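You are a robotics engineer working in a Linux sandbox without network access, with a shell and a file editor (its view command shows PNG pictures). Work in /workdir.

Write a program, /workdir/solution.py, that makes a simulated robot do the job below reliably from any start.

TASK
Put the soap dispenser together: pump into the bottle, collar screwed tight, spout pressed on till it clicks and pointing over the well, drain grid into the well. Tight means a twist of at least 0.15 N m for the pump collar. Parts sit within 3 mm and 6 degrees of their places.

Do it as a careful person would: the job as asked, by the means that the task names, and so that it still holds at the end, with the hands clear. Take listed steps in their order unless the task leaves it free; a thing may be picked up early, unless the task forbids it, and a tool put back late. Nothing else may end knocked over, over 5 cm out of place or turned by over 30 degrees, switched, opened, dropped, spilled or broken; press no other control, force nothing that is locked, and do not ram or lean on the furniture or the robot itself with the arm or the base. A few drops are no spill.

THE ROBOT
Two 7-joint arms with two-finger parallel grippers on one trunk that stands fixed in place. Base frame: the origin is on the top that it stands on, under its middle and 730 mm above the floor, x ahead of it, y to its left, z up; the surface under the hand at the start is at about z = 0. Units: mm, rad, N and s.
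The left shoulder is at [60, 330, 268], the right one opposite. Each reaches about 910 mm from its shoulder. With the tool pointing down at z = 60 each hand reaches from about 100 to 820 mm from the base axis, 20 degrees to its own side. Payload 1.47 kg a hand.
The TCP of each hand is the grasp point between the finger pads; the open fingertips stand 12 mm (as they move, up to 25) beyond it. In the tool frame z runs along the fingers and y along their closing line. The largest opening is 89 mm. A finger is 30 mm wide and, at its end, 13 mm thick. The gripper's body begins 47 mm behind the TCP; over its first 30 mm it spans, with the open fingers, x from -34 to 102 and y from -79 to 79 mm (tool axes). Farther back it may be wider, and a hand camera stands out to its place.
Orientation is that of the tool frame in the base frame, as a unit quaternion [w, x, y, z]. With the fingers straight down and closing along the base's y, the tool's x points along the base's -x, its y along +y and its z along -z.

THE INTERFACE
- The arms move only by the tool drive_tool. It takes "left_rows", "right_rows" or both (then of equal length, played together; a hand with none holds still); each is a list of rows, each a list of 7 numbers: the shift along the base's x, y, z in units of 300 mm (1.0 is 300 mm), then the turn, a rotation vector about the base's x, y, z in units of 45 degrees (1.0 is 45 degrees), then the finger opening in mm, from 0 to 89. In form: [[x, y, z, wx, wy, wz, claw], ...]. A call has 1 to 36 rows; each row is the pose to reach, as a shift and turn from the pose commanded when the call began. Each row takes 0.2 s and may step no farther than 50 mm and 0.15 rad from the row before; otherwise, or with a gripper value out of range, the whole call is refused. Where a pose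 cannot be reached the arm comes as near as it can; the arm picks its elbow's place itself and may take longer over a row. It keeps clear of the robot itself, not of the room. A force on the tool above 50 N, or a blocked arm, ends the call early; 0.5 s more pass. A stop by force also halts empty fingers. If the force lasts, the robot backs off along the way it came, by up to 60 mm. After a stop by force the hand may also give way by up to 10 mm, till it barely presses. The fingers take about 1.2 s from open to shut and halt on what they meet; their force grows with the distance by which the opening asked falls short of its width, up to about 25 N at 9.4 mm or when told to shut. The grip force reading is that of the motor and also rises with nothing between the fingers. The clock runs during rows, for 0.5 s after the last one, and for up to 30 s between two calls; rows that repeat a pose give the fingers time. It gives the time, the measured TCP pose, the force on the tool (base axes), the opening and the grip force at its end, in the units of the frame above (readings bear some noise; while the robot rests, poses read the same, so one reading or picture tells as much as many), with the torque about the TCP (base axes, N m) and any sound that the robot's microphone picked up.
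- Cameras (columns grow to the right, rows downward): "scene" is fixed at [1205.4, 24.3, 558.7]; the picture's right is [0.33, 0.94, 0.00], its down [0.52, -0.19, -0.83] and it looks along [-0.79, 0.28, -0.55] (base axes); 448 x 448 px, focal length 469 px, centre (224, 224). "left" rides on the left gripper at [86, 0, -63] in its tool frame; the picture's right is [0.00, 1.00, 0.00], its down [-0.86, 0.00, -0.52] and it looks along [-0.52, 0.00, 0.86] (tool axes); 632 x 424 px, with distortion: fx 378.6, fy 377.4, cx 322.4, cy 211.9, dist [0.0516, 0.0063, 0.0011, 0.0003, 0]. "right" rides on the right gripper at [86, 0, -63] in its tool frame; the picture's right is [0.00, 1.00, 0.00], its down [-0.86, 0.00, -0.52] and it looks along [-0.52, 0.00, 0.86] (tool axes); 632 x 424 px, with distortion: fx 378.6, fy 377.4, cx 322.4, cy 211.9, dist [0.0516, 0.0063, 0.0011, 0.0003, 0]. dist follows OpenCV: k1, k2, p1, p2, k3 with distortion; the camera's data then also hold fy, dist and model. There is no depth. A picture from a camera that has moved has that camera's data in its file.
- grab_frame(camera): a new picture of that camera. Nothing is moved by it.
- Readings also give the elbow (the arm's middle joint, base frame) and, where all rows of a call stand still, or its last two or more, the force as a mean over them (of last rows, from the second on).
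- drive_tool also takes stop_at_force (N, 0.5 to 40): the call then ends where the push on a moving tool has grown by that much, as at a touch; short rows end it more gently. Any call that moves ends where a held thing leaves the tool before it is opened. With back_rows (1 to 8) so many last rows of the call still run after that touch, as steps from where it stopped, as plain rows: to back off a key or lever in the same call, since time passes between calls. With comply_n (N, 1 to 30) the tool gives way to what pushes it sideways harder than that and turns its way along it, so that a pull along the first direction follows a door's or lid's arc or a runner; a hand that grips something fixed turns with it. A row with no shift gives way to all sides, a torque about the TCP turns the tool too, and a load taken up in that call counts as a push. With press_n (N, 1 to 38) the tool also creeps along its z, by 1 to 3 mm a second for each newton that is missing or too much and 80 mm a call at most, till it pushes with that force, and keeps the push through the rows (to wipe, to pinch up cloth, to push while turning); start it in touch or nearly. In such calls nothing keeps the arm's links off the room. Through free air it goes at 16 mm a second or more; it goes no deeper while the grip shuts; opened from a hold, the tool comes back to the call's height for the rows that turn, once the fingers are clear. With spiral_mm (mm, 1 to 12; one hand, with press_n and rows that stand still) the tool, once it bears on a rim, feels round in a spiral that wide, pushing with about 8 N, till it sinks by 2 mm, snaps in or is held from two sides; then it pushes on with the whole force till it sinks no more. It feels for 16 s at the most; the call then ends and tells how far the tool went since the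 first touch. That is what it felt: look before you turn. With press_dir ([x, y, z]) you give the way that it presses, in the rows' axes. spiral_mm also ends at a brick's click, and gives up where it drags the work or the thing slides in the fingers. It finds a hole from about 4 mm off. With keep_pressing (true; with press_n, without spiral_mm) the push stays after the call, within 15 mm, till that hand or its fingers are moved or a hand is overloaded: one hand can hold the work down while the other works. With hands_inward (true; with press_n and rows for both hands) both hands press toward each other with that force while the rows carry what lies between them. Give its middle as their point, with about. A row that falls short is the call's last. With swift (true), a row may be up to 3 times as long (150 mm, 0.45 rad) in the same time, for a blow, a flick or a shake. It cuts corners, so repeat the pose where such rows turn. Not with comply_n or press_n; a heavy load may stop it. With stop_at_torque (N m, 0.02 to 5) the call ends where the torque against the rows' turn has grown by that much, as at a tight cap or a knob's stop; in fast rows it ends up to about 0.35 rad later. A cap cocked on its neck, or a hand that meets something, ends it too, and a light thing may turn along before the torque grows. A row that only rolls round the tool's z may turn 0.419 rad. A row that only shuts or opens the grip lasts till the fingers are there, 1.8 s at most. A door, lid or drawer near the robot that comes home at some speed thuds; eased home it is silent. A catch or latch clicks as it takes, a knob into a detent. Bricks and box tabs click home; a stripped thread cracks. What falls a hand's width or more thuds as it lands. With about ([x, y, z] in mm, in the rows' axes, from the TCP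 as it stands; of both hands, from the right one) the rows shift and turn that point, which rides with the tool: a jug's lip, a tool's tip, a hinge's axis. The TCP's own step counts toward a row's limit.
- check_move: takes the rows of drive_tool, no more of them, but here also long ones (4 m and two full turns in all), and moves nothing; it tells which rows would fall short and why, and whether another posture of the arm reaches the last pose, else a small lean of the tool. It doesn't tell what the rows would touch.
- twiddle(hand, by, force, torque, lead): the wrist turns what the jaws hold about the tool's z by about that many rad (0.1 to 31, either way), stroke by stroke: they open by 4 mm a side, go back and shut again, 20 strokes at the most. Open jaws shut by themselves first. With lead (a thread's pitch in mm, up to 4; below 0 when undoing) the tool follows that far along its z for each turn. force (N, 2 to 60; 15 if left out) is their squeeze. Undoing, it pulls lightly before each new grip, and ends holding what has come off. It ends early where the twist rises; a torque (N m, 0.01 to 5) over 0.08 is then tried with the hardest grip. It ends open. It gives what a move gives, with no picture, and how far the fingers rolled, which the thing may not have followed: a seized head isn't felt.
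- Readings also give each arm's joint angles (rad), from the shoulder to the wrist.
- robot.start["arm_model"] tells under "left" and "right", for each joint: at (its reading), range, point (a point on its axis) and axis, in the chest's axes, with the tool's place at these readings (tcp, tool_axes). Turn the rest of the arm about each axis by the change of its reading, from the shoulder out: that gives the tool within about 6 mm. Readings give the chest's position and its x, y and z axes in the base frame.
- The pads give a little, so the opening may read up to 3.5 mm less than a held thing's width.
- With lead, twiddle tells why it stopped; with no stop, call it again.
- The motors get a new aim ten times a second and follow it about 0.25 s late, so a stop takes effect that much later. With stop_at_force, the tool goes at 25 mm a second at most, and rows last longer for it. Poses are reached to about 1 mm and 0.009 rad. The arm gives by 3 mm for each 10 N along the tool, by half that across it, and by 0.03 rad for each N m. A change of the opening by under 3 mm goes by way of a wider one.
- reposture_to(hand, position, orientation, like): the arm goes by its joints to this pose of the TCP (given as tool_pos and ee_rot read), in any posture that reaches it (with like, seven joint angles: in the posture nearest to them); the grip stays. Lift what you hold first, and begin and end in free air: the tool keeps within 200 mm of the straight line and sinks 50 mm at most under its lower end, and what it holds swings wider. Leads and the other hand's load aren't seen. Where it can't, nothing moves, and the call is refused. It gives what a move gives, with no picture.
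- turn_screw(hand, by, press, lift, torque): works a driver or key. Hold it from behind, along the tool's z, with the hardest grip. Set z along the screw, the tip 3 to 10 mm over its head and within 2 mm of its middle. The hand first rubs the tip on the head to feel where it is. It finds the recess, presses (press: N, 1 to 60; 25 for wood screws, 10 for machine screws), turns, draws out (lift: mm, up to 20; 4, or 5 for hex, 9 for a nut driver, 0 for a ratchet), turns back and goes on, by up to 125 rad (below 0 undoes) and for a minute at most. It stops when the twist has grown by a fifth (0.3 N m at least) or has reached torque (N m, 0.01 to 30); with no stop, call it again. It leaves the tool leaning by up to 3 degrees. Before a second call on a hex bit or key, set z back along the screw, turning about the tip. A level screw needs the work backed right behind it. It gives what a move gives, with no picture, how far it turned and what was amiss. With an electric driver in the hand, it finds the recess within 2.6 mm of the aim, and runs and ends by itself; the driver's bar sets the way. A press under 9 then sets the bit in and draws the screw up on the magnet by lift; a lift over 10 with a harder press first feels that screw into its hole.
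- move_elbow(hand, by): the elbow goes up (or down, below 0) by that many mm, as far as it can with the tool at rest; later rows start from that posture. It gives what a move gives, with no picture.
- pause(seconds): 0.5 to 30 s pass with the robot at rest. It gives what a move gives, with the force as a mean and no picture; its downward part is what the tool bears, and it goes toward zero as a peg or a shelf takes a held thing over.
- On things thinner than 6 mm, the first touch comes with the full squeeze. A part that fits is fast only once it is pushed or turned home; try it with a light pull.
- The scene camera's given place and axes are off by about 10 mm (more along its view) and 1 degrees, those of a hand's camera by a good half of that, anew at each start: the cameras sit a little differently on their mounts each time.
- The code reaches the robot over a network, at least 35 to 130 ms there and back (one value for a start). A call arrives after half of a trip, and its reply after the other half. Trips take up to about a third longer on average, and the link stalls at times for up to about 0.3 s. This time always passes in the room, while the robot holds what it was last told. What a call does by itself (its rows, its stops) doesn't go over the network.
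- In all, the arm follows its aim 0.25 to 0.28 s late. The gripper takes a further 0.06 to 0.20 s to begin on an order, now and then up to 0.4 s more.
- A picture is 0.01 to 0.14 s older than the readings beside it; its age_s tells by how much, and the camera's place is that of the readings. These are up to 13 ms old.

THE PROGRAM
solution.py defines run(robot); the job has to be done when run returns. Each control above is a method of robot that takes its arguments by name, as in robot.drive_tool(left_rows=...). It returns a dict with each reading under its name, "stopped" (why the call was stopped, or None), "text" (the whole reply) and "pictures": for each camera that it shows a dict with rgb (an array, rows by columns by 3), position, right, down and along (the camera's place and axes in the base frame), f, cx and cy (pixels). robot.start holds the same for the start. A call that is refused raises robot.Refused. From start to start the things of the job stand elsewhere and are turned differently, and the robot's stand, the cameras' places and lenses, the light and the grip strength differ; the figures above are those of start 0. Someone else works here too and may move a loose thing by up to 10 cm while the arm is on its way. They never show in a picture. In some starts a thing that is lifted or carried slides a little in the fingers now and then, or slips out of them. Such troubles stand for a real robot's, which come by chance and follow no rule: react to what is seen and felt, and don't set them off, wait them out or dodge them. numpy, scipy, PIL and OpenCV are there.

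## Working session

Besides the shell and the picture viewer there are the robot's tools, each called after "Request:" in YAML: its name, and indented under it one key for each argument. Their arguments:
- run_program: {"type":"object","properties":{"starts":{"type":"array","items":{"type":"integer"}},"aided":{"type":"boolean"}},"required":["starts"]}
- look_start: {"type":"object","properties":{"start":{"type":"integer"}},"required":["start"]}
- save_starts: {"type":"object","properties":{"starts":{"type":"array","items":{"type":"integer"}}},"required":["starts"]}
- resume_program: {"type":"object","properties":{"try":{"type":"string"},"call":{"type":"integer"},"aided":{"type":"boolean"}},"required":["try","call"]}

Start 0 reads:
time: 0.0
left_tool_pos: [407.4, 345.6, 280.1]
left_ee_rot: [0.0, 0.0, 1.0, 0.0]
left_contact_force: [0.3, -0.2, -0.6]
left_ft_torque: [0.02, 0.03, 0.0]
left_finger_gap: 88.8
left_gripper_force: 0.0
left_joint angles: [-0.96, -0.628, 0.721, 2.297, 0.407, 1.363, 2.71]
left_elbow: [12.0, 195.9, 529.1]
right_tool_pos: [462.5, 5.4, 320.2]
right_ee_rot: [0.0, 0.0, 1.0, 0.0]
right_contact_force: [-0.2, 0.7, 0.4]
right_ft_torque: [-0.03, 0.01, -0.04]
right_finger_gap: 88.8
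right_gripper_force: 0.1
right_joint angles: [0.504, 0.159, 0.209, 1.587, -0.033, 1.4, -2.424]
right_elbow: [138.8, -272.2, 546.7]
chest position: [0.0, -0.1, 268.0]
chest axes: [[1.0, 0.0, 0.0], [0.0, 1.0, 0.0], [0.0, 0.0, 1.0]]
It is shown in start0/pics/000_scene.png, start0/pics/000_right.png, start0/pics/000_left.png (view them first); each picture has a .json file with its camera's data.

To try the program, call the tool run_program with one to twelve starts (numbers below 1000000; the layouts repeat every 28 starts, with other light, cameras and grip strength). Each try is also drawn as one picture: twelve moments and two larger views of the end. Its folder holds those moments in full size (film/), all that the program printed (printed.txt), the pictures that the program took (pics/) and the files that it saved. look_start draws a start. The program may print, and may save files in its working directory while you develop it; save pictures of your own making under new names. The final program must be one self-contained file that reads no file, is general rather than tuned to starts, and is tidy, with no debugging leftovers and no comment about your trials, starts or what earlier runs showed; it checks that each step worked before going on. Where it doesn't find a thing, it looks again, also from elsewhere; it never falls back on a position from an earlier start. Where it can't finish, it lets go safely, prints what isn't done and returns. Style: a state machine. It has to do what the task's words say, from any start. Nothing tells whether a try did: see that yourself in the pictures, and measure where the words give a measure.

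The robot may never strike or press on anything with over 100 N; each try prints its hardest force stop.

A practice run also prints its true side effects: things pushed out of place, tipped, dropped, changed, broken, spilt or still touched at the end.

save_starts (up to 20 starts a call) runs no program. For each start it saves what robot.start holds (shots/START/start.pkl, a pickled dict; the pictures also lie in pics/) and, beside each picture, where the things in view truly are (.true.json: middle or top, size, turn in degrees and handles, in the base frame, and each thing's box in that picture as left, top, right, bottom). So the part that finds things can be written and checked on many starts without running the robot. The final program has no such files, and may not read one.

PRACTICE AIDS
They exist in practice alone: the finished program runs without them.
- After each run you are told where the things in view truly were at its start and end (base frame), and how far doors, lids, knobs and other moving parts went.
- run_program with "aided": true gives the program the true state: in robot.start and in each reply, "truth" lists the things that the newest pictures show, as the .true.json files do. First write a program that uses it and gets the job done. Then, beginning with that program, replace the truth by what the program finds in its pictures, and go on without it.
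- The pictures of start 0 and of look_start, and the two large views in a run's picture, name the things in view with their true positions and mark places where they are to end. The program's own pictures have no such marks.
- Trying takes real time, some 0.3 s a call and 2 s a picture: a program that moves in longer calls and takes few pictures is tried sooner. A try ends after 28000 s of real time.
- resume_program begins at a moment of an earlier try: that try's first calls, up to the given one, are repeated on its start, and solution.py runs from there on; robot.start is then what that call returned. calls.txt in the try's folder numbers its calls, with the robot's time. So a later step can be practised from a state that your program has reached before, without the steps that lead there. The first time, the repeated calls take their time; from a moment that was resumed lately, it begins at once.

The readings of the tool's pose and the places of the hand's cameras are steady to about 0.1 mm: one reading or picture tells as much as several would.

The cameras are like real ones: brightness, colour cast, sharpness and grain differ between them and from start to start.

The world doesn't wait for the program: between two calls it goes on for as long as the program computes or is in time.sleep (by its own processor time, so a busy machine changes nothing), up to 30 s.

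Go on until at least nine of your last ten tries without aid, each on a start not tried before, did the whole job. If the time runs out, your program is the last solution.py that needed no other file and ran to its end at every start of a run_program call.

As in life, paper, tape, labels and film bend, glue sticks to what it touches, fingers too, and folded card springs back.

```bash
cd /workdir; ls -laR . | head -50; cat start0/pics/*.json; nproc; free -g; python3 -c "import numpy, scipy, cv2, PIL; print(numpy.__version__, scipy.__version__, cv2.__version__, PIL.__version__)"; python3 --version; pip list 2>/dev/null
```

```text
.:
total 16
drwxr-xr-x  4 agent agent 4096 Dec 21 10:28 .
drwxr-xr-x 22 root  root  4096 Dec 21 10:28 ..
drwxr-xr-x  2 agent agent 4096 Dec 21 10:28 pics
drwxr-xr-x  3 agent agent 4096 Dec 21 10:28 start0

./pics:
total 8
drwxr-xr-x 2 agent agent 4096 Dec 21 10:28 .
drwxr-xr-x 4 agent agent 4096 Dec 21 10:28 ..

./start0:
total 12
drwxr-xr-x 3 agent agent 4096 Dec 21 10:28 .
drwxr-xr-x 4 agent agent 4096 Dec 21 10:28 ..
drwxr-xr-x 2 agent agent 4096 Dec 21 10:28 pics

./start0/pics:
total 912
drwxr-xr-x 2 agent agent   4096 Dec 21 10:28 .
drwxr-xr-x 3 agent agent   4096 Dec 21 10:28 ..
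-rw-r--r-- 1 agent agent    268 Jan  1  1970 000_left.json
-rw-r--r-- 1 agent agent 305597 Jan  1  1970 000_left.png
-rw-r--r-- 1 agent agent    268 Jan  1  1970 000_right.json
-rw-r--r-- 1 agent agent 309614 Jan  1  1970 000_right.png
-rw-r--r-- 1 agent agent    192 Jan  1  1970 000_scene.json
-rw-r--r-- 1 agent agent 293383 Jan  1  1970 000_scene.png
{"position": [321.4, 345.7, 344.1], "right": [-0.001, 1.0, -0.0004], "down": [0.8564, 0.001, 0.5163], "along": [0.5163, 0.0002, -0.8564], "f": 378.6, "cx": 322.4, "cy": 211.9, "fy": 377.4, "dist": [0.0516, 0.0063, 0.0011, 0.0003, 0], "model": "radial", "age_s": 0.032}{"position": [377.4, 4.5, 383.2], "right": [-0.0013, 1.0, -0.0003], "down": [0.8561, 0.0012, 0.5168], "along": [0.5168, 0.0005, -0.8561], "f": 378.6, "cx": 322.4, "cy": 211.9, "fy": 377.4, "dist": [0.0516, 0.0063, 0.0011, 0.0003, 0], "model": "radial", "age_s": 0.038}{"position": [1205.4, 24.3, 558.7], "right": [0.3346, 0.9424, 0.0], "down": [0.5214, -0.1851, -0.833], "along": [-0.785, 0.2787, -0.5533], "f": 469.4, "cx": 224.0, "cy": 224.0, "age_s": 0.076}2
               total        used        free      shared  buff/cache   available
Mem:               3           0           3           0           0           3
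Swap:              0           0           0
2.3.5 1.16.1 4.12.0 12.3.0
Python 3.13.15
```

View /workdir/start0/pics/000_scene.png

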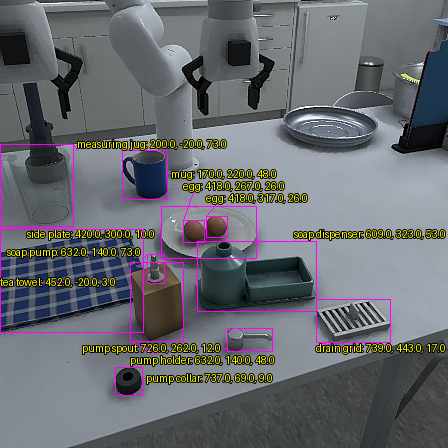

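View /workdir/start0/pics/000_right.png

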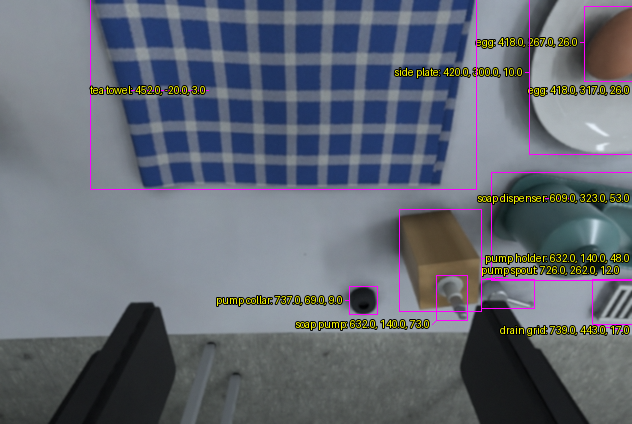

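View /workdir/start0/pics/000_left.png

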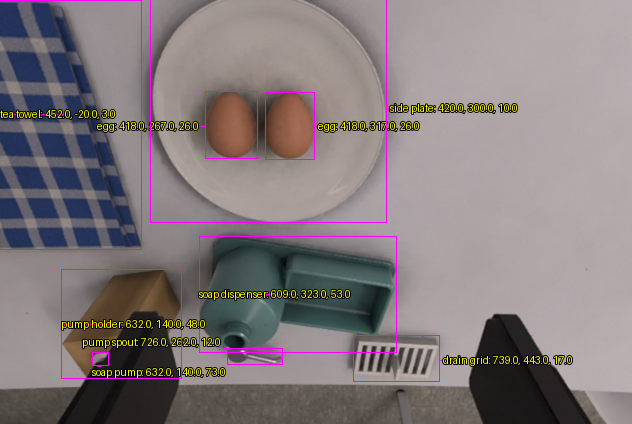

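Request:
save_starts:
  starts: [0,1,2,3,4,5,6,7,8,9,10,11,12,13]

```text
shots/0: start.pkl, pics/000_scene.true.json, pics/000_right.true.json, pics/000_left.true.json
shots/1: start.pkl, pics/000_scene.true.json, pics/000_right.true.json, pics/000_left.true.json
shots/2: start.pkl, pics/000_scene.true.json, pics/000_right.true.json, pics/000_left.true.json
shots/3: start.pkl, pics/000_scene.true.json, pics/000_right.true.json, pics/000_left.true.json
shots/4: start.pkl, pics/000_scene.true.json, pics/000_right.true.json, pics/000_left.true.json
shots/5: start.pkl, pics/000_scene.true.json, pics/000_right.true.json, pics/000_left.true.json
shots/6: start.pkl, pics/000_scene.true.json, pics/000_right.true.json, pics/000_left.true.json
shots/7: start.pkl, pics/000_scene.true.json, pics/000_right.true.json, pics/000_left.true.json
shots/8: start.pkl, pics/000_scene.true.json, pics/000_right.true.json, pics/000_left.true.json
shots/9: start.pkl, pics/000_scene.true.json, pics/000_right.true.json, pics/000_left.true.json
shots/10: start.pkl, pics/000_scene.true.json, pics/000_right.true.json, pics/000_left.true.json
shots/11: start.pkl, pics/000_scene.true.json, pics/000_right.true.json, pics/000_left.true.json
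shots/12: start.pkl, pics/000_scene.true.json, pics/000_right.true.json, pics/000_left.true.json
shots/13: start.pkl, pics/000_scene.true.json, pics/000_right.true.json, pics/000_left.true.json
```

```bash
cd /workdir; ls -R shots/0; cat shots/0/pics/000_scene.true.json; echo; python3 -c "
import pickle
d=pickle.load(open('shots/0/start.pkl','rb'))
for k,v in d.items():
    if k=='pictures':
        for c,p in v.items(): print(c,{a:(b if a!='rgb' else b.shape) for a,b in p.items()})
    else: print(k,v)
"
```

```text
shots/0:
pics
start.pkl

shots/0/pics:
000_left.json
000_left.png
000_left.true.json
000_right.json
000_right.png
000_right.true.json
000_scene.json
000_scene.png
000_scene.true.json
{"time_s": 0.0, "things": [{"name": "soap dispenser", "centre": [609.0, 323.0, 53.0], "size": [206.0, 90.0, 105.0], "yaw": 79.0, "tilt": 0, "foot_top_z": [0.0, 105.0], "box": [197, 241, 316, 311]}, {"name": "soap pump", "centre": [632.0, 140.0, 73.0], "size": [26.0, 26.0, 133.0], "yaw": 99.0, "tilt": 0, "foot_top_z": [6.0, 139.0], "box": [147, 254, 164, 283]}, {"name": "drain grid", "centre": [739.0, 443.0, 17.0], "size": [102.0, 64.0, 34.0], "yaw": 87.0, "tilt": 0, "foot_top_z": [0.0, 34.0], "box": [316, 299, 390, 342]}, {"name": "pump collar", "centre": [737.0, 69.0, 9.0], "size": [36.0, 36.0, 17.0], "yaw": 110.0, "tilt": 0, "foot_top_z": [0.0, 17.0], "box": [115, 367, 142, 395]}, {"name": "pump spout", "centre": [726.0, 262.0, 12.0], "size": [71.0, 26.0, 24.0], "yaw": 71.0, "tilt": 0, "foot_top_z": [0.0, 24.0], "box": [227, 328, 272, 351]}, {"name": "egg", "centre": [418.0, 317.0, 26.0], "size": [43.0, 43.0, 57.0], "yaw": 77.0, "tilt": 94, "foot_top_z": [-4.0, 56.0], "box": [206, 216, 227, 237]}, {"name": "egg", "centre": [418.0, 267.0, 26.0], "size": [43.0, 43.0, 57.0], "yaw":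 77.0, "tilt": 94, "foot_top_z": [-4.0, 56.0], "box": [183, 220, 204, 242]}, {"name": "side plate", "centre": [420.0, 300.0, 10.0], "size": [200.0, 197.0, 20.0], "yaw": 90.0, "tilt": 0, "foot_top_z": [0.0, 20.0], "box": [161, 206, 256, 258]}, {"name": "tea towel", "centre": [452.0, -20.0, 3.0], "corners": [[335.0, 142.0, 1.0], [334.0, -186.0, 1.0], [562.0, -184.0, 2.0], [566.0, 147.0, 1.0]], "top_z": 16.0, "box": [0, 229, 143, 332]}, {"name": "pump holder", "centre": [632.0, 140.0, 48.0], "size": [60.0, 60.0, 96.0], "yaw": 99.0, "tilt": 0, "foot_top_z": [0.0, 96.0], "box": [130, 262, 183, 341]}, {"name": "mug", "centre": [170.0, 220.0, 48.0], "size": [116.0, 78.0, 95.0], "yaw": -130.0, "tilt": 0, "foot_top_z": [0.0, 95.0], "handles": [[136.0, 179.0, 56.0]], "box": [122, 150, 167, 199]}, {"name": "measuring jug", "centre": [200.0, -20.0, 73.0], "size": [173.0, 120.0, 145.0], "yaw": -120.0, "tilt": 0, "foot_top_z": [0.0, 145.0], "handles": [[160.0, -90.0, 80.0]], "box": [0, 144, 73, 226]}]}
stopped None
text time: 0.0
left_tool_pos: [407.4, 345.6, 280.1]
left_ee_rot: [0.0, 0.0, 1.0, 0.0]
left_contact_force: [0.3, -0.2, -0.6]
left_ft_torque: [0.02, 0.03, 0.0]
left_finger_gap: 88.8
left_gripper_force: 0.0
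left_joint angles: [-0.96, -0.628, 0.721, 2.297, 0.407, 1.363, 2.71]
left_elbow: [12.0, 195.9, 529.1]
right_tool_pos: [462.5, 5.4, 320.2]
right_ee_rot: [0.0, 0.0, 1.0, 0.0]
right_contact_force: [-0.2, 0.7, 0.4]
right_ft_torque: [-0.03, 0.01, -0.04]
right_finger_gap: 88.8
right_gripper_force: 0.1
right_joint angles: [0.504, 0.159, 0.209, 1.587, -0.033, 1.4, -2.424]
right_elbow: [138.8, -272.2, 546.7]
chest position: [0.0, -0.1, 268.0]
chest axes: [[1.0, 0.0, 0.0], [0.0, 1.0, 0.0], [0.0, 0.0, 1.0]]
time 0.0
left_tool_pos [407.4, 345.6, 280.1]
left_ee_rot [0.0, 0.0, 1.0, 0.0]
left_contact_force [0.3, -0.2, -0.6]
left_ft_torque [0.02, 0.03, 0.0]
left_finger_gap 88.8
left_gripper_force 0.0
left_joint angles [-0.96, -0.628, 0.721, 2.297, 0.407, 1.363, 2.71]
left_elbow [12.0, 195.9, 529.1]
right_tool_pos [462.5, 5.4, 320.2]
right_ee_rot [0.0, 0.0, 1.0, 0.0]
right_contact_force [-0.2, 0.7, 0.4]
right_ft_torque [-0.03, 0.01, -0.04]
right_finger_gap 88.8
right_gripper_force 0.1
right_joint angles [0.504, 0.159, 0.209, 1.587, -0.033, 1.4, -2.424]
right_elbow [138.8, -272.2, 546.7]
chest position [0.0, -0.1, 268.0]
chest axes [[1.0, 0.0, 0.0], [0.0, 1.0, 0.0], [0.0, 0.0, 1.0]]
scene {'position': array([1205.4,   24.3,  558.7]), 'right': array([0.3346, 0.9424, 0.    ]), 'down': array([ 0.5214, -0.1851, -0.833 ]), 'along': array([-0.785 ,  0.2787, -0.5533]), 'f': 469.4, 'cx': 224.0, 'cy': 224.0, 'age_s': 0.076, 'rgb': (448, 448, 3)}
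right {'position': array([377.4,   4.5, 383.2]), 'right': array([-1.3e-03,  1.0e+00, -3.0e-04]), 'down': array([0.8561, 0.0012, 0.5168]), 'along': array([ 5.168e-01,  5.000e-04, -8.561e-01]), 'f': 378.6, 'cx': 322.4, 'cy': 211.9, 'fy': 377.4, 'dist': array([0.0516, 0.0063, 0.0011, 0.0003, 0.    ]), 'model': 'radial', 'age_s': 0.038, 'rgb': (424, 632, 3)}
left {'position': array([321.4, 345.7, 344.1]), 'right': array([-1.e-03,  1.e+00, -4.e-04]), 'down': array([0.8564, 0.001 , 0.5163]), 'along': array([ 5.163e-01,  2.000e-04, -8.564e-01]), 'f': 378.6, 'cx': 322.4, 'cy': 211.9, 'fy': 377.4, 'dist': array([0.0516, 0.0063, 0.0011, 0.0003, 0.    ]), 'model': 'radial', 'age_s': 0.032, 'rgb': (424, 632, 3)}
arm_model {'left': {'at': [-0.95993, -0.62849, 0.72012, 2.29738, 0.40701, 1.36275, 2.7098], 'range': [[-3.05433, 3.05433], [-2.02458, 2.05949], [-3.05433, 3.05433], [-0.05236, 3.15905], [-3.05433, 3.05433], [-1.65806, 3.10669], [-3.05433, 3.05433]], 'point': [[60.0, 330.0, 0.0], [60.0, 330.0, 0.0], [-38.8, 188.9, 237.1], [7.9, 195.2, 260.3], [338.4, 313.7, 258.9], [338.4, 313.7, 258.9], [407.4, 345.6, 161.9]], 'axis': [[0.0, 0.0, -1.0], [-0.8191, 0.5736, 0.0], [0.3372, 0.4816, -0.8089], [-0.3098, 0.8682, 0.3877], [-0.8885, -0.4095, 0.2071], [-0.4185, 0.9082, 0.0004], [0.0007, -0.0001, 1.0]], 'slides': [False, False, False, False, False, False, False], 'tcp': [407.3, 345.6, 12.1], 'tool_axes': [[-1.0, 0.0, 0.0007], [0.0, 1.0, 0.0001], [-0.0007, 0.0001, -1.0]]}, 'right': {'at': [0.50457, 0.159, 0.21014, 1.58738, -0.03351, 1.39888, -2.42374], 'range': [[-3.05433, 3.05433], [-2.02458, 2.05949], [-3.05433, 3.05433], [-0.05236, 3.15905], [-3.05433, 3.05433], [-1.65806, 3.10669], [-3.05433, 3.05433]], 'point': [[60.0, -330.0, 0.0], [60.0, -330.0, 0.0], [100.6, -307.6, 289.3], [139.7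, -273.5, 281.2], [405.5, -44.7, 298.9], [405.5, -44.7, 298.9], [462.7, 5.3, 201.9]], 'axis': [[0.0, 0.0, 1.0], [-0.4835, 0.8754, 0.0], [0.1386, 0.0765, 0.9874], [-0.6532, 0.7565, 0.033], [0.742, 0.6482, -0.1711], [-0.6579, 0.7531, 0.0], [0.0, -0.0001, -1.0]], 'slides': [False, False, False, False, False, False, False], 'tcp': [462.7, 5.3, 52.1], 'tool_axes': [[-1.0, -0.0001, 0.0], [-0.0001, 1.0, -0.0001], [0.0, -0.0001, -1.0]]}}
```

Request:
save_starts:
  starts: [14,15,16,17,18,19,20,21,22,23,24,25,26,27]

```text
shots/14: start.pkl, pics/000_scene.true.json, pics/000_right.true.json, pics/000_left.true.json
shots/15: start.pkl, pics/000_scene.true.json, pics/000_right.true.json, pics/000_left.true.json
shots/16: start.pkl, pics/000_scene.true.json, pics/000_right.true.json, pics/000_left.true.json
shots/17: start.pkl, pics/000_scene.true.json, pics/000_right.true.json, pics/000_left.true.json
shots/18: start.pkl, pics/000_scene.true.json, pics/000_right.true.json, pics/000_left.true.json
shots/19: start.pkl, pics/000_scene.true.json, pics/000_right.true.json, pics/000_left.true.json
shots/20: start.pkl, pics/000_scene.true.json, pics/000_right.true.json, pics/000_left.true.json
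shots/21: start.pkl, pics/000_scene.true.json, pics/000_right.true.json, pics/000_left.true.json
shots/22: start.pkl, pics/000_scene.true.json, pics/000_right.true.json, pics/000_left.true.json
shots/23: start.pkl, pics/000_scene.true.json, pics/000_right.true.json, pics/000_left.true.json
shots/24: start.pkl, pics/000_scene.true.json, pics/000_right.true.json, pics/000_left.true.json
shots/25: start.pkl, pics/000_scene.true.json, pics/000_right.true.json, pics/000_left.true.json
shots/26: start.pkl, pics/000_scene.true.json, pics/000_right.true.json, pics/000_left.true.json
shots/27: start.pkl, pics/000_scene.true.json, pics/000_right.true.json, pics/000_left.true.json
```

```bash
cd /workdir; mkdir -p dev; cat > dev/summary.py <<'E'
import json,pickle,numpy as np
from PIL import Image
job=['soap dispenser','soap pump','pump holder','drain grid','pump collar','pump spout']
for s in range(28):
    T={}
    for c in ['scene','left','right']:
        for t in json.load(open(f'shots/{s}/pics/000_{c}.true.json'))['things']:
            T.setdefault(t['name'],t)
    d=pickle.load(open(f'shots/{s}/start.pkl','rb'))
    print(s,'L',d['left_tool_pos'],'R',d['right_tool_pos'],'cam',d['scene']['position'], 'chest', d['chest position'])
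    print('   ',' | '.join(f"{n.split()[-1]} {[int(x) for x in T[n]['centre']]} {[int(x) for x in T[n]['size']]} {int(T[n]['yaw'])}" if n in T else n+' NONE' for n in job))
    print('    others:',', '.join(f"{n}{[int(x) for x in t['centre']]}" for n,t in T.items() if n not in job))
for k in range(0,28,12):
    im=Image.new('RGB',(448*4,448*3))
    for i,s in enumerate(range(k,min(k+12,28))):
        d=pickle.load(open(f'shots/{s}/start.pkl','rb'))
        im.paste(Image.fromarray(d['scene']['rgb']),(448*(i%4),448*(i//4)))
    im.save(f'dev/m{k}.png')
E
python3 dev/summary.py
```

```text
Traceback (most recent call last):
  File "/workdir/dev/summary.py", line 10, in <module>
    print(s,'L',d['left_tool_pos'],'R',d['right_tool_pos'],'cam',d['scene']['position'], 'chest', d['chest position'])
                                                                 ~^^^^^^^^^
KeyError: 'scene'
```

```bash
cd /workdir; sed -i "s/d\['scene'\]/d['pictures']['scene']/g" dev/summary.py; python3 dev/summary.py
```

```text
0 L [407.4, 345.6, 280.1] R [462.5, 5.4, 320.2] cam [1205.4   24.3  558.7] chest [0.0, -0.1, 268.0]
    dispenser [609, 323, 53] [206, 90, 105] 79 | pump [632, 140, 73] [26, 26, 133] 99 | holder [632, 140, 48] [60, 60, 96] 99 | grid [739, 443, 17] [102, 64, 34] 87 | collar [737, 69, 9] [36, 36, 17] 110 | spout [726, 262, 12] [71, 26, 24] 71
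    others: egg[418, 317, 26], side plate[420, 300, 10], tea towel[452, -20, 3], mug[170, 220, 48], measuring jug[200, -20, 73]
1 L [484.5, 420.0, 293.2] R [462.6, -0.8, 305.7] cam [825.4 602.9 788.8] chest [-0.0, -0.2, 268.1]
    dispenser [613, 336, 53] [206, 90, 105] 98 | pump [653, 99, 73] [26, 26, 133] 83 | holder [653, 99, 48] [60, 60, 96] 83 | grid [732, 372, 17] [102, 64, 34] 88 | collar [608, -42, 9] [36, 36, 17] 76 | spout [724, 179, 12] [71, 26, 24] 86
    others: egg[418, 317, 26], tea towel[452, -20, 3], side plate[420, 300, 10], measuring jug[200, -20, 73], spray bottle trigger[502, -342, 225], spray bottle[470, -360, 135]
2 L [375.5, 269.9, 294.7] R [461.0, -37.6, 255.4] cam [871.5 620.9 813.1] chest [0.1, 0.1, 267.9]
    dispenser [607, 307, 53] [206, 90, 105] 86 | pump [731, 81, 73] [26, 26, 133] 81 | holder [731, 81, 48] [60, 60, 96] 81 | grid [664, 497, 17] [102, 64, 34] 78 | collar [695, -17, 9] [36, 36, 17] 102 | spout [655, 144, 12] [71, 26, 24] 78
    others: tea towel[452, -20, 3], egg[418, 267, 26], side plate[420, 300, 10], spray bottle trigger[502, -342, 225], measuring jug[200, -20, 73], mug[170, 220, 48], spray bottle[470, -360, 135], kitchen scale[240, -280, 9]
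3 L [403.6, 350.4, 287.9] R [462.8, -10.2, 291.5] cam [999.7 532.3 744.6] chest [0.0, 0.1, 268.0]
    dispenser [623, 348, 53] [206, 90, 105] 88 | pump [606, 73, 73] [26, 26, 133] 87 | holder [606, 73, 48] [60, 60, 96] 87 | grid [734, 332, 17] [102, 64, 34] 82 | collar [759, 77, 9] [36, 36, 17] 103 | spout [645, 182, 12] [71, 26, 24] 72
    others: egg[418, 317, 26], side plate[420, 300, 10], tea towel[452, -20, 3], spray bottle trigger[502, -342, 225], measuring jug[200, -20, 73], mug[170, 220, 48], spray bottle[470, -360, 135], kitchen scale[240, -280, 9]
4 L [364.3, 382.3, 339.8] R [462.8, 12.6, 309.2] cam [1091.6  456.7  714.9] chest [0.1, 0.0, 268.0]
    dispenser [605, 329, 53] [206, 90, 105] 76 | pump [636, 108, 73] [26, 26, 133] 77 | holder [636, 108, 48] [60, 60, 96] 77 | grid [750, 424, 17] [102, 64, 34] 95 | collar [649, 13, 9] [36, 36, 17] 62 | spout [735, 200, 12] [71, 26, 24] 101
    others: tea towel[452, -20, 3], egg[418, 317, 26], side plate[420, 300, 10], measuring jug[200, -20, 73], mug[170, 220, 48], spray bottle[470, -360, 135]
5 L [485.6, 406.3, 272.6] R [551.5, -33.8, 256.0] cam [1053.3  262.2  830.5] chest [-0.2, 0.2, 268.0]
    dispenser [627, 269, 53] [206, 90, 105] 90 | pump [697, 91, 73] [26, 26, 133] 112 | holder [697, 91, 48] [60, 60, 96] 112 | grid [656, 495, 17] [102, 64, 34] 80 | collar [618, -23, 9] [36, 36, 17] 126 | spout [711, 189, 12] [71, 26, 24] 104
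    others: egg[418, 317, 26], tea towel[452, -20, 3], side plate[420, 300, 10], measuring jug[200, -20, 73], mug[170, 220, 48]
6 L [476.9, 428.9, 255.6] R [389.5, -40.0, 321.9] cam [1121.2  293.2  725.6] chest [0.0, -0.2, 268.2]
    dispenser [626, 284, 53] [206, 90, 105] 90 | pump [657, 88, 73] [26, 26, 133] 99 | holder [657, 88, 48] [60, 60, 96] 99 | grid [743, 345, 17] [102, 64, 34] 95 | collar [729, 80, 9] [36, 36, 17] 76 | spout [743, 188, 12] [71, 26, 24] 97
    others: egg[418, 317, 26], side plate[420, 300, 10], measuring jug[200, -20, 73], tea towel[452, -20, 3], spray bottle[470, -360, 135], mug[170, 220, 48], kitchen scale[240, -280, 9]
7 L [434.1, 471.4, 259.0] R [389.6, -38.7, 292.9] cam [911.  -93.  810.7] chest [-0.1, 0.1, 267.9]
    dispenser [591, 283, 53] [206, 90, 105] 94 | pump [652, 91, 73] [26, 26, 133] 109 | holder [652, 91, 48] [60, 60, 96] 109 | grid [655, 480, 17] [102, 64, 34] 133 | collar [752, 81, 9] [36, 36, 17] 127 | spout [751, 169, 12] [71, 26, 24] 86
    others: egg[418, 317, 26], measuring jug[200, -20, 73], tea towel[452, -20, 3], side plate[420, 300, 10], spray bottle[470, -360, 135], kitchen scale[240, -280, 9], mug[170, 220, 48]
8 L [363.1, 287.2, 354.1] R [462.0, -25.0, 322.2] cam [ 806.3 -301.7  681.2] chest [0.1, -0.1, 268.1]
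    dispenser [579, 277, 53] [206, 90, 105] 90 | pump [733, 92, 73] [26, 26, 133] 112 | holder [733, 92, 48] [60, 60, 96] 112 | grid [601, 501, 17] [102, 64, 34] 72 | collar [631, 41, 9] [36, 36, 17] 103 | spout [743, 201, 12] [71, 26, 24] 135
    others: tea towel[452, -20, 3], egg[418, 267, 26], side plate[420, 300, 10], measuring jug[200, -20, 73], mug[170, 220, 48], spray bottle[470, -360, 135]
9 L [395.7, 456.2, 314.8] R [389.4, -39.7, 291.5] cam [ 804.  -491.8 1025.2] chest [0.1, -0.0, 268.0]
    dispenser [609, 315, 53] [206, 90, 105] 87 | pump [611, 86, 73] [26, 26, 133] 83 | holder [611, 86, 48] [60, 60, 96] 83 | grid [642, 495, 17] [102, 64, 34] 103 | collar [737, 136, 9] [36, 36, 17] 68 | spout [726, 307, 12] [71, 26, 24] 112
    others: measuring jug[200, -20, 73], tea towel[452, -20, 3], egg[418, 317, 26], side plate[420, 300, 10], spray bottle[470, -360, 135], kitchen scale[240, -280, 9]
10 L [389.3, 302.7, 312.5] R [461.7, -30.5, 253.7] cam [ 838.7 -196.5  742.7] chest [0.0, -0.0, 268.0]
    dispenser [591, 335, 53] [206, 90, 105] 92 | pump [659, 118, 73] [26, 26, 133] 90 | holder [659, 118, 48] [60, 60, 96] 90 | grid [733, 322, 17] [102, 64, 34] 106 | collar [625, 49, 9] [36, 36, 17] 78 | spout [747, 176, 12] [71, 26, 24] 106
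    others: tea towel[452, -20, 3], egg[418, 317, 26], side plate[420, 300, 10], mug[170, 220, 48]
11 L [499.1, 417.6, 253.2] R [462.1, 22.7, 306.1] cam [1102.7   73.1  775.5] chest [-0.2, 0.1, 268.1]
    dispenser [586, 343, 53] [206, 90, 105] 91 | pump [655, 109, 73] [26, 26, 133] 114 | holder [655, 109, 48] [60, 60, 96] 114 | grid [712, 483, 17] [102, 64, 34] 69 | collar [676, -24, 9] [36, 36, 17] 110 | spout [710, 309, 12] [71, 26, 24] 128
    others: egg[418, 317, 26], side plate[420, 300, 10], tea towel[452, -20, 3], measuring jug[200, -20, 73], mug[170, 220, 48]
12 L [424.1, 324.5, 275.7] R [390.3, -32.9, 282.8] cam [1036.2  664.1  684.2] chest [-0.1, -0.3, 267.9]
    dispenser [591, 317, 53] [206, 90, 105] 83 | pump [620, 68, 73] [26, 26, 133] 123 | holder [620, 68, 48] [60, 60, 96] 123 | grid [605, 516, 17] [102, 64, 34] 83 | collar [707, -22, 9] [36, 36, 17] 67 | spout [759, 166, 12] [71, 26, 24] 103
    others: egg[418, 317, 26], side plate[420, 300, 10], measuring jug[200, -20, 73], tea towel[452, -20, 3], spray bottle trigger[502, -341, 225], mug[170, 220, 48], spray bottle[470, -360, 135], kitchen scale[240, -280, 9]
13 L [395.1, 359.3, 280.1] R [529.3, -27.0, 305.4] cam [1048.    25.2  784.9] chest [0.2, -0.1, 268.2]
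    dispenser [598, 264, 53] [206, 90, 105] 99 | pump [621, 59, 73] [26, 26, 133] 59 | holder [621, 59, 48] [60, 60, 96] 59 | grid [730, 389, 17] [102, 64, 34] 98 | collar [622, -44, 9] [36, 36, 17] 79 | spout [724, 267, 12] [71, 26, 24] 112
    others: egg[418, 317, 26], side plate[420, 300, 10], tea towel[452, -20, 3], mug[170, 220, 48], measuring jug[200, -20, 73]
14 L [362.6, 287.6, 362.2] R [462.6, -14.2, 321.2] cam [1003.7  -35.7  768.3] chest [0.3, -0.0, 268.0]
    dispenser [616, 282, 53] [206, 90, 105] 85 | pump [652, 80, 73] [26, 26, 133] 79 | holder [652, 80, 48] [60, 60, 96] 79 | grid [684, 506, 17] [102, 64, 34] 116 | collar [755, 67, 9] [36, 36, 17] 93 | spout [711, 184, 12] [71, 26, 24] 106
    others: tea towel[452, -20, 3], egg[418, 267, 26], side plate[420, 300, 10], measuring jug[200, -20, 73], mug[170, 220, 48], spray bottle[470, -360, 135]
15 L [364.9, 374.7, 319.6] R [462.1, -23.8, 284.6] cam [ 811.2 -259.8  767.2] chest [0.0, 0.2, 268.0]
    dispenser [615, 282, 53] [206, 90, 105] 93 | pump [706, 85, 73] [26, 26, 133] 112 | holder [706, 85, 48] [60, 60, 96] 112 | grid [661, 479, 17] [102, 64, 34] 110 | collar [613, -17, 9] [36, 36, 17] 67 | spout [617, 114, 12] [71, 26, 24] 81
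    others: tea towel[452, -20, 3], egg[418, 317, 26], side plate[420, 300, 10], measuring jug[200, -20, 73], mug[170, 220, 48], spray bottle[470, -360, 135], kitchen scale[240, -280, 9]
16 L [410.0, 372.7, 334.4] R [537.7, -20.1, 269.5] cam [1079.6 -165.7  609.9] chest [0.0, 0.1, 268.0]
    dispenser [595, 274, 53] [206, 90, 105] 82 | pump [686, 87, 73] [26, 26, 133] 112 | holder [686, 87, 48] [60, 60, 96] 112 | grid [602, 469, 17] [102, 64, 34] 90 | collar [683, -2, 9] [36, 36, 17] 110 | spout [748, 195, 12] [71, 26, 24] 87
    others: tea towel[452, -20, 3], egg[418, 317, 26], side plate[420, 300, 10], measuring jug[200, -20, 73], mug[170, 220, 48]
17 L [451.7, 454.8, 273.6] R [462.6, -17.1, 348.6] cam [1052.6 -135.1  633.6] chest [-0.1, 0.0, 268.0]
    dispenser [592, 353, 53] [206, 90, 105] 89 | pump [635, 173, 73] [26, 26, 133] 78 | holder [635, 173, 48] [60, 60, 96] 78 | grid [717, 375, 17] [102, 64, 34] 110 | collar [590, 80, 9] [36, 36, 17] 91 | spout [753, 185, 12] [71, 26, 24] 85
    others: egg[418, 317, 26], side plate[420, 300, 10], tea towel[452, -20, 3], measuring jug[200, -20, 73], mug[170, 220, 48], spray bottle[470, -360, 135]
18 L [369.4, 345.9, 324.2] R [462.6, 10.4, 308.0] cam [1141.8  184.7  722.9] chest [0.1, -0.1, 267.9]
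    dispenser [590, 351, 53] [206, 90, 105] 85 | pump [650, 126, 73] [26, 26, 133] 93 | holder [650, 126, 48] [60, 60, 96] 93 | grid [711, 429, 17] [102, 64, 34] 79 | collar [706, -35, 9] [36, 36, 17] 67 | spout [686, 247, 12] [71, 26, 24] 76
    others: egg[418, 317, 26], tea towel[452, -20, 3], side plate[420, 300, 10], measuring jug[200, -20, 73], mug[170, 220, 48]
19 L [431.3, 416.0, 315.5] R [530.0, -30.5, 325.4] cam [726.7 744.8 783.9] chest [-0.0, -0.1, 267.9]
    dispenser [603, 281, 53] [206, 90, 105] 85 | pump [715, 93, 73] [26, 26, 133] 81 | holder [715, 93, 48] [60, 60, 96] 81 | grid [664, 503, 17] [102, 64, 34] 108 | collar [668, -11, 9] [36, 36, 17] 58 | spout [709, 183, 12] [71, 26, 24] 92
    others: egg[418, 317, 26], spray bottle trigger[502, -342, 225], side plate[420, 300, 10], tea towel[452, -20, 3], spray bottle[470, -360, 135], measuring jug[200, -20, 73], mug[170, 220, 48]
20 L [487.5, 431.7, 275.8] R [462.0, -28.1, 342.8] cam [1213.5  431.2  571.2] chest [0.1, -0.0, 267.9]
    dispenser [617, 356, 53] [206, 90, 105] 89 | pump [660, 90, 73] [26, 26, 133] 101 | holder [660, 90, 48] [60, 60, 96] 101 | grid [741, 404, 17] [102, 64, 34] 94 | collar [590, -18, 9] [36, 36, 17] 88 | spout [704, 246, 12] [71, 26, 24] 86
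    others: egg[418, 317, 26], side plate[420, 300, 10], tea towel[452, -20, 3], measuring jug[200, -20, 73], spray bottle[470, -360, 135], mug[170, 220, 48]
21 L [459.8, 446.5, 277.6] R [459.0, -59.5, 269.6] cam [1041.4  -63.2  684.7] chest [-0.1, -0.2, 268.0]
    dispenser [597, 344, 53] [206, 90, 105] 94 | pump [670, 135, 73] [26, 26, 133] 94 | holder [670, 135, 48] [60, 60, 96] 94 | grid [724, 364, 17] [102, 64, 34] 69 | collar [749, 109, 9] [36, 36, 17] 54 | spout [748, 238, 12] [71, 26, 24] 78
    others: tea towel[452, -20, 3], egg[418, 317, 26], side plate[420, 300, 10], measuring jug[200, -20, 73], spray bottle[470, -360, 135], mug[170, 220, 48]
22 L [459.8, 429.3, 358.0] R [434.8, -471.5, 337.7] cam [1269.7   23.4  896. ] chest [0.0, -0.1, 268.0]
    dispenser [602, 319, 53] [206, 90, 105] 91 | pump [609, 100, 73] [26, 26, 133] 88 | pump holder NONE | grid [647, 507, 17] [102, 64, 34] 91 | collar [762, 74, 9] [36, 36, 17] 76 | spout [717, 324, 12] [71, 26, 24] 62
    others: spray bottle trigger[502, -342, 225], spray bottle[470, -360, 135], egg[418, 317, 26], side plate[420, 300, 10], kitchen scale[240, -280, 9]
23 L [433.8, 455.4, 316.1] R [390.4, -28.1, 335.3] cam [989.9 -15.  784.4] chest [-0.1, 0.0, 267.9]
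    dispenser [595, 330, 53] [206, 90, 105] 95 | pump [658, 100, 73] [26, 26, 133] 75 | holder [658, 100, 48] [60, 60, 96] 75 | grid [715, 357, 17] [102, 64, 34] 86 | collar [623, -12, 9] [36, 36, 17] 84 | spout [719, 227, 12] [71, 26, 24] 83
    others: egg[418, 317, 26], measuring jug[200, -20, 73], tea towel[452, -20, 3], side plate[420, 300, 10], spray bottle[470, -360, 135], kitchen scale[240, -280, 9], mug[170, 220, 48]
24 L [354.9, 296.7, 362.1] R [502.7, -0.3, 305.5] cam [1040.5 -366.4 1066.7] chest [0.1, -0.0, 268.0]
    dispenser [616, 324, 53] [206, 90, 105] 93 | pump [626, 73, 73] [26, 26, 133] 73 | holder [626, 73, 48] [60, 60, 96] 73 | grid [721, 493, 17] [102, 64, 34] 94 | collar [723, -19, 9] [36, 36, 17] 115 | spout [711, 140, 12] [71, 26, 24] 69
    others: tea towel[452, -20, 3], egg[418, 317, 26], side plate[420, 300, 10], measuring jug[200, -20, 73], spray bottle[470, -360, 135]
25 L [409.2, 417.2, 304.2] R [462.9, -5.8, 359.2] cam [677.6 716.6 778.6] chest [-0.0, 0.0, 268.0]
    dispenser [591, 348, 53] [206, 90, 105] 83 | pump [648, 184, 73] [26, 26, 133] 78 | holder [648, 184, 48] [60, 60, 96] 78 | grid [721, 447, 17] [102, 64, 34] 114 | collar [685, 32, 9] [36, 36, 17] 83 | spout [703, 281, 12] [71, 26, 24] 70
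    others: egg[418, 317, 26], side plate[420, 300, 10], tea towel[452, -20, 3], spray bottle trigger[502, -342, 225], measuring jug[200, -20, 73], mug[170, 220, 48], spray bottle[470, -360, 135]
26 L [421.5, 482.8, 325.2] R [462.5, -14.7, 288.2] cam [766.3 881.8 564.9] chest [0.0, 0.0, 268.0]
    dispenser [610, 344, 53] [206, 90, 105] 95 | pump [612, 151, 73] [26, 26, 133] 82 | holder [612, 151, 48] [60, 60, 96] 82 | grid [741, 450, 17] [102, 64, 34] 90 | collar [748, 78, 9] [36, 36, 17] 122 | spout [695, 214, 12] [71, 26, 24] 94
    others: tea towel[452, -20, 3], spray bottle trigger[502, -342, 225], measuring jug[200, -20, 73], egg[418, 317, 26], side plate[420, 300, 10], spray bottle[470, -360, 135], kitchen scale[240, -280, 9], mug[170, 220, 48]
27 L [345.2, 308.1, 354.6] R [390.4, -31.8, 327.1] cam [1063.9  375.   717.3] chest [-0.0, 0.0, 268.1]
    dispenser [597, 260, 53] [206, 90, 105] 87 | pump [674, 89, 73] [26, 26, 133] 110 | holder [674, 89, 48] [60, 60, 96] 110 | grid [735, 358, 17] [102, 64, 34] 111 | collar [636, -19, 9] [36, 36, 17] 83 | spout [696, 242, 12] [71, 26, 24] 102
    others: measuring jug[200, -20, 73], tea towel[452, -20, 3], egg[418, 317, 26], side plate[420, 300, 10], mug[170, 220, 48], spray bottle[470, -360, 135], kitchen scale[240, -280, 9]
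```

View /workdir/dev/m0.png

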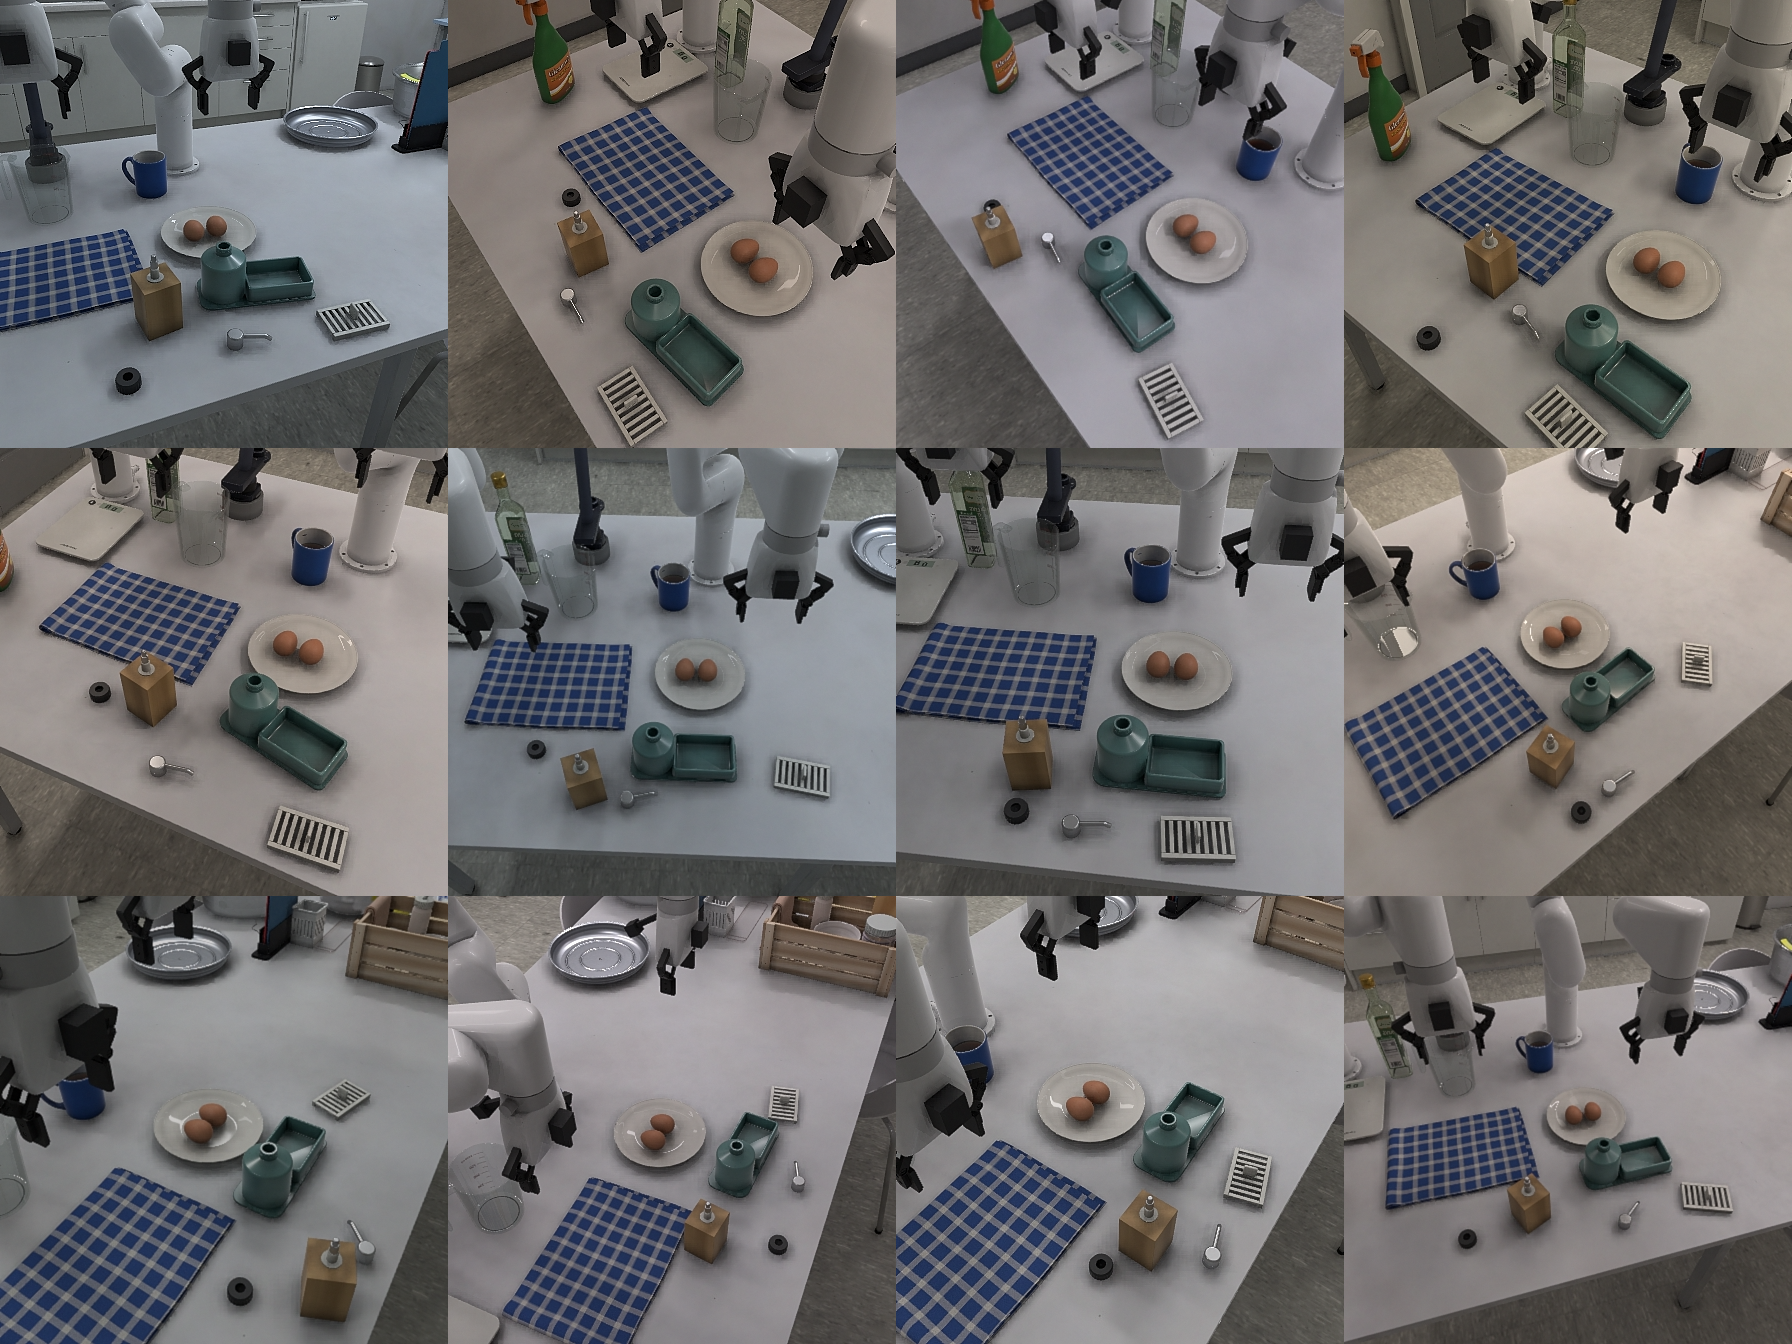

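Request:
look_start:
  start: 4

```text
time: 0.0
left_tool_pos: [364.3, 382.3, 339.8]
left_ee_rot: [0.0, 0.0, 1.0, 0.0]
left_contact_force: [0.1, 0.9, 0.4]
left_ft_torque: [-0.01, 0.0, 0.05]
left_finger_gap: 88.6
left_gripper_force: 0.2
left_joint angles: [-0.785, -0.654, 0.428, 2.234, 0.255, 1.518, 2.69]
left_elbow: [-24.2, 214.0, 528.5]
right_tool_pos: [462.8, 12.6, 309.2]
right_ee_rot: [0.0, 0.0, 1.0, 0.0]
right_contact_force: [0.7, -0.4, 0.2]
right_ft_torque: [0.02, 0.01, 0.03]
right_finger_gap: 89.1
right_gripper_force: 0.0
right_joint angles: [0.524, 0.175, 0.201, 1.599, -0.035, 1.372, -2.412]
right_elbow: [140.1, -267.0, 545.4]
chest position: [0.1, 0.0, 268.0]
chest axes: [[1.0, 0.0004, 0.0], [-0.0004, 1.0, 0.0], [0.0, 0.0, 1.0]]
pictures: runs/003_start4/pics/000_scene.png, runs/003_start4/pics/000_right.png, runs/003_start4/pics/000_left.png
```

```bash
cd /workdir; cat > dev/base.py <<'E'
import numpy as np, cv2, pickle
from scipy.spatial.transform import Rotation as Rot
def qrot(q): return Rot.from_quat([q[1],q[2],q[3],q[0]])
DOWN=Rot.from_quat([0,1,0,0])
def ori(yaw=0,lean=0):
    return Rot.from_euler('z',yaw,degrees=True)*Rot.from_euler('y',-lean,degrees=True)*DOWN
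class Arm:
    def __init__(s,robot,hand='left'):
        s.r=robot; s.h=hand; s.take(robot.start); s.gap=89.; s.n=0; s.truth={}
        s.upd(robot.start)
    def upd(s,rep):
        for t in rep.get('truth',[]) or []:
            s.truth[t['name']]=t
    def take(s,rep):
        s.rep=rep; s.p=np.array(rep[s.h+'_tool_pos'],float); s.R=qrot(rep[s.h+'_ee_rot'])
    def rows(s,p,R,gap,step=40,astep=.12,hold=0):
        d=np.array(p,float)-s.p; w=(R*s.R.inv()).as_rotvec()
        n=max(1,int(np.ceil(max(np.linalg.norm(d)/step,np.linalg.norm(w)/astep))))
        rows=[[*map(float,d*k/n/300),*map(float,w*k/n/(np.pi/4)),float(gap)] for k in range(1,n+1)]
        return rows+[rows[-1]]*hold
    def go(s,p=None,R=None,gap=None,step=40,astep=.12,hold=0,**kw):
        p=s.p if p is None else p; R=s.R if R is None else R
        if gap is not None: s.gap=gap
        rep=s.r.drive_tool(**{s.h+'_rows':s.rows(p,R,s.gap,step,astep,hold)},**kw)
        s.take(rep); s.upd(rep)
        print('go',np.round(p,1),'->',s.p,'ang',round(np.degrees((R*s.R.inv()).magnitude()),2),'F',rep[s.h+'_contact_force'],'T',rep[s.h+'_ft_torque'],'gap',rep[s.h+'_finger_gap'],rep[s.h+'_gripper_force'],'J',rep[s.h+'_joint angles'],rep['stopped'],list(rep['pictures']))
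        return rep
    def shot(s,name,cam=None):
        rep=s.r.grab_frame(camera=cam or s.h); s.upd(rep)
        pickle.dump(rep,open(name+'.pkl','wb'))
        return rep
E
cat dev/base.py > solution.py; cat >> solution.py <<'E'
def run(robot):
    a=Arm(robot)
    print(robot.start['truth'])
    T=dict(a.truth)
    c=lambda n:np.array(T[n]['centre'],float)
    b=Arm(robot,'right')
    b.go([400,-200,350])
    r=a.go([560,250,280],ori()); print(r['text']); print(r.keys())
    r=a.shot('over'); print(r['text']); print(r.keys())
    d=c('soap dispenser'); y=np.radians(T['soap dispenser']['yaw']); u=np.array([np.cos(y),np.sin(y),0])
    neck=d-58*u
    a.go([*neck[:2],150],ori()); a.shot('neck0')
    a.go([neck[0]-60,neck[1],170],ori(0,20)); a.shot('neck1')
    w=d+40*u
    a.go([*w[:2],170],ori()); a.shot('well0')
    a.go([w[0]+40,w[1],170],ori(0,-15)); a.shot('well1')
    g=c('drain grid')
    a.go([g[0]-20,g[1],170],ori(0,5))
    a.go([g[0]-20,g[1],70],ori(0,5)); a.shot('grid0')
    a.go([g[0]-20,g[1],170],ori(0,5))
    g=c('pump spout')
    a.go([g[0],g[1],170],ori(0,0))
    a.go([g[0],g[1],150],ori(0,0)); a.shot('spout0')
    g=c('soap pump')
    a.go([g[0],g[1],200],ori(0,0))
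    a.go([g[0],g[1],170],ori(0,0)); a.shot('pump0')
    a.go([g[0]-50,g[1],170],ori(0,25)); a.shot('pump1')
    g=c('pump collar')
    a.go([g[0],g[1],200],ori(0,0))
    a.go([g[0],g[1]-10,60],ori(0,0)); a.shot('collar0')
    a.go([g[0],g[1],220],ori(0,0))
    print(robot.check_move(left_rows=a.rows([762,74,10],ori(),89,step=1000,astep=5))['text'])
E
```

```text
(no output)
```

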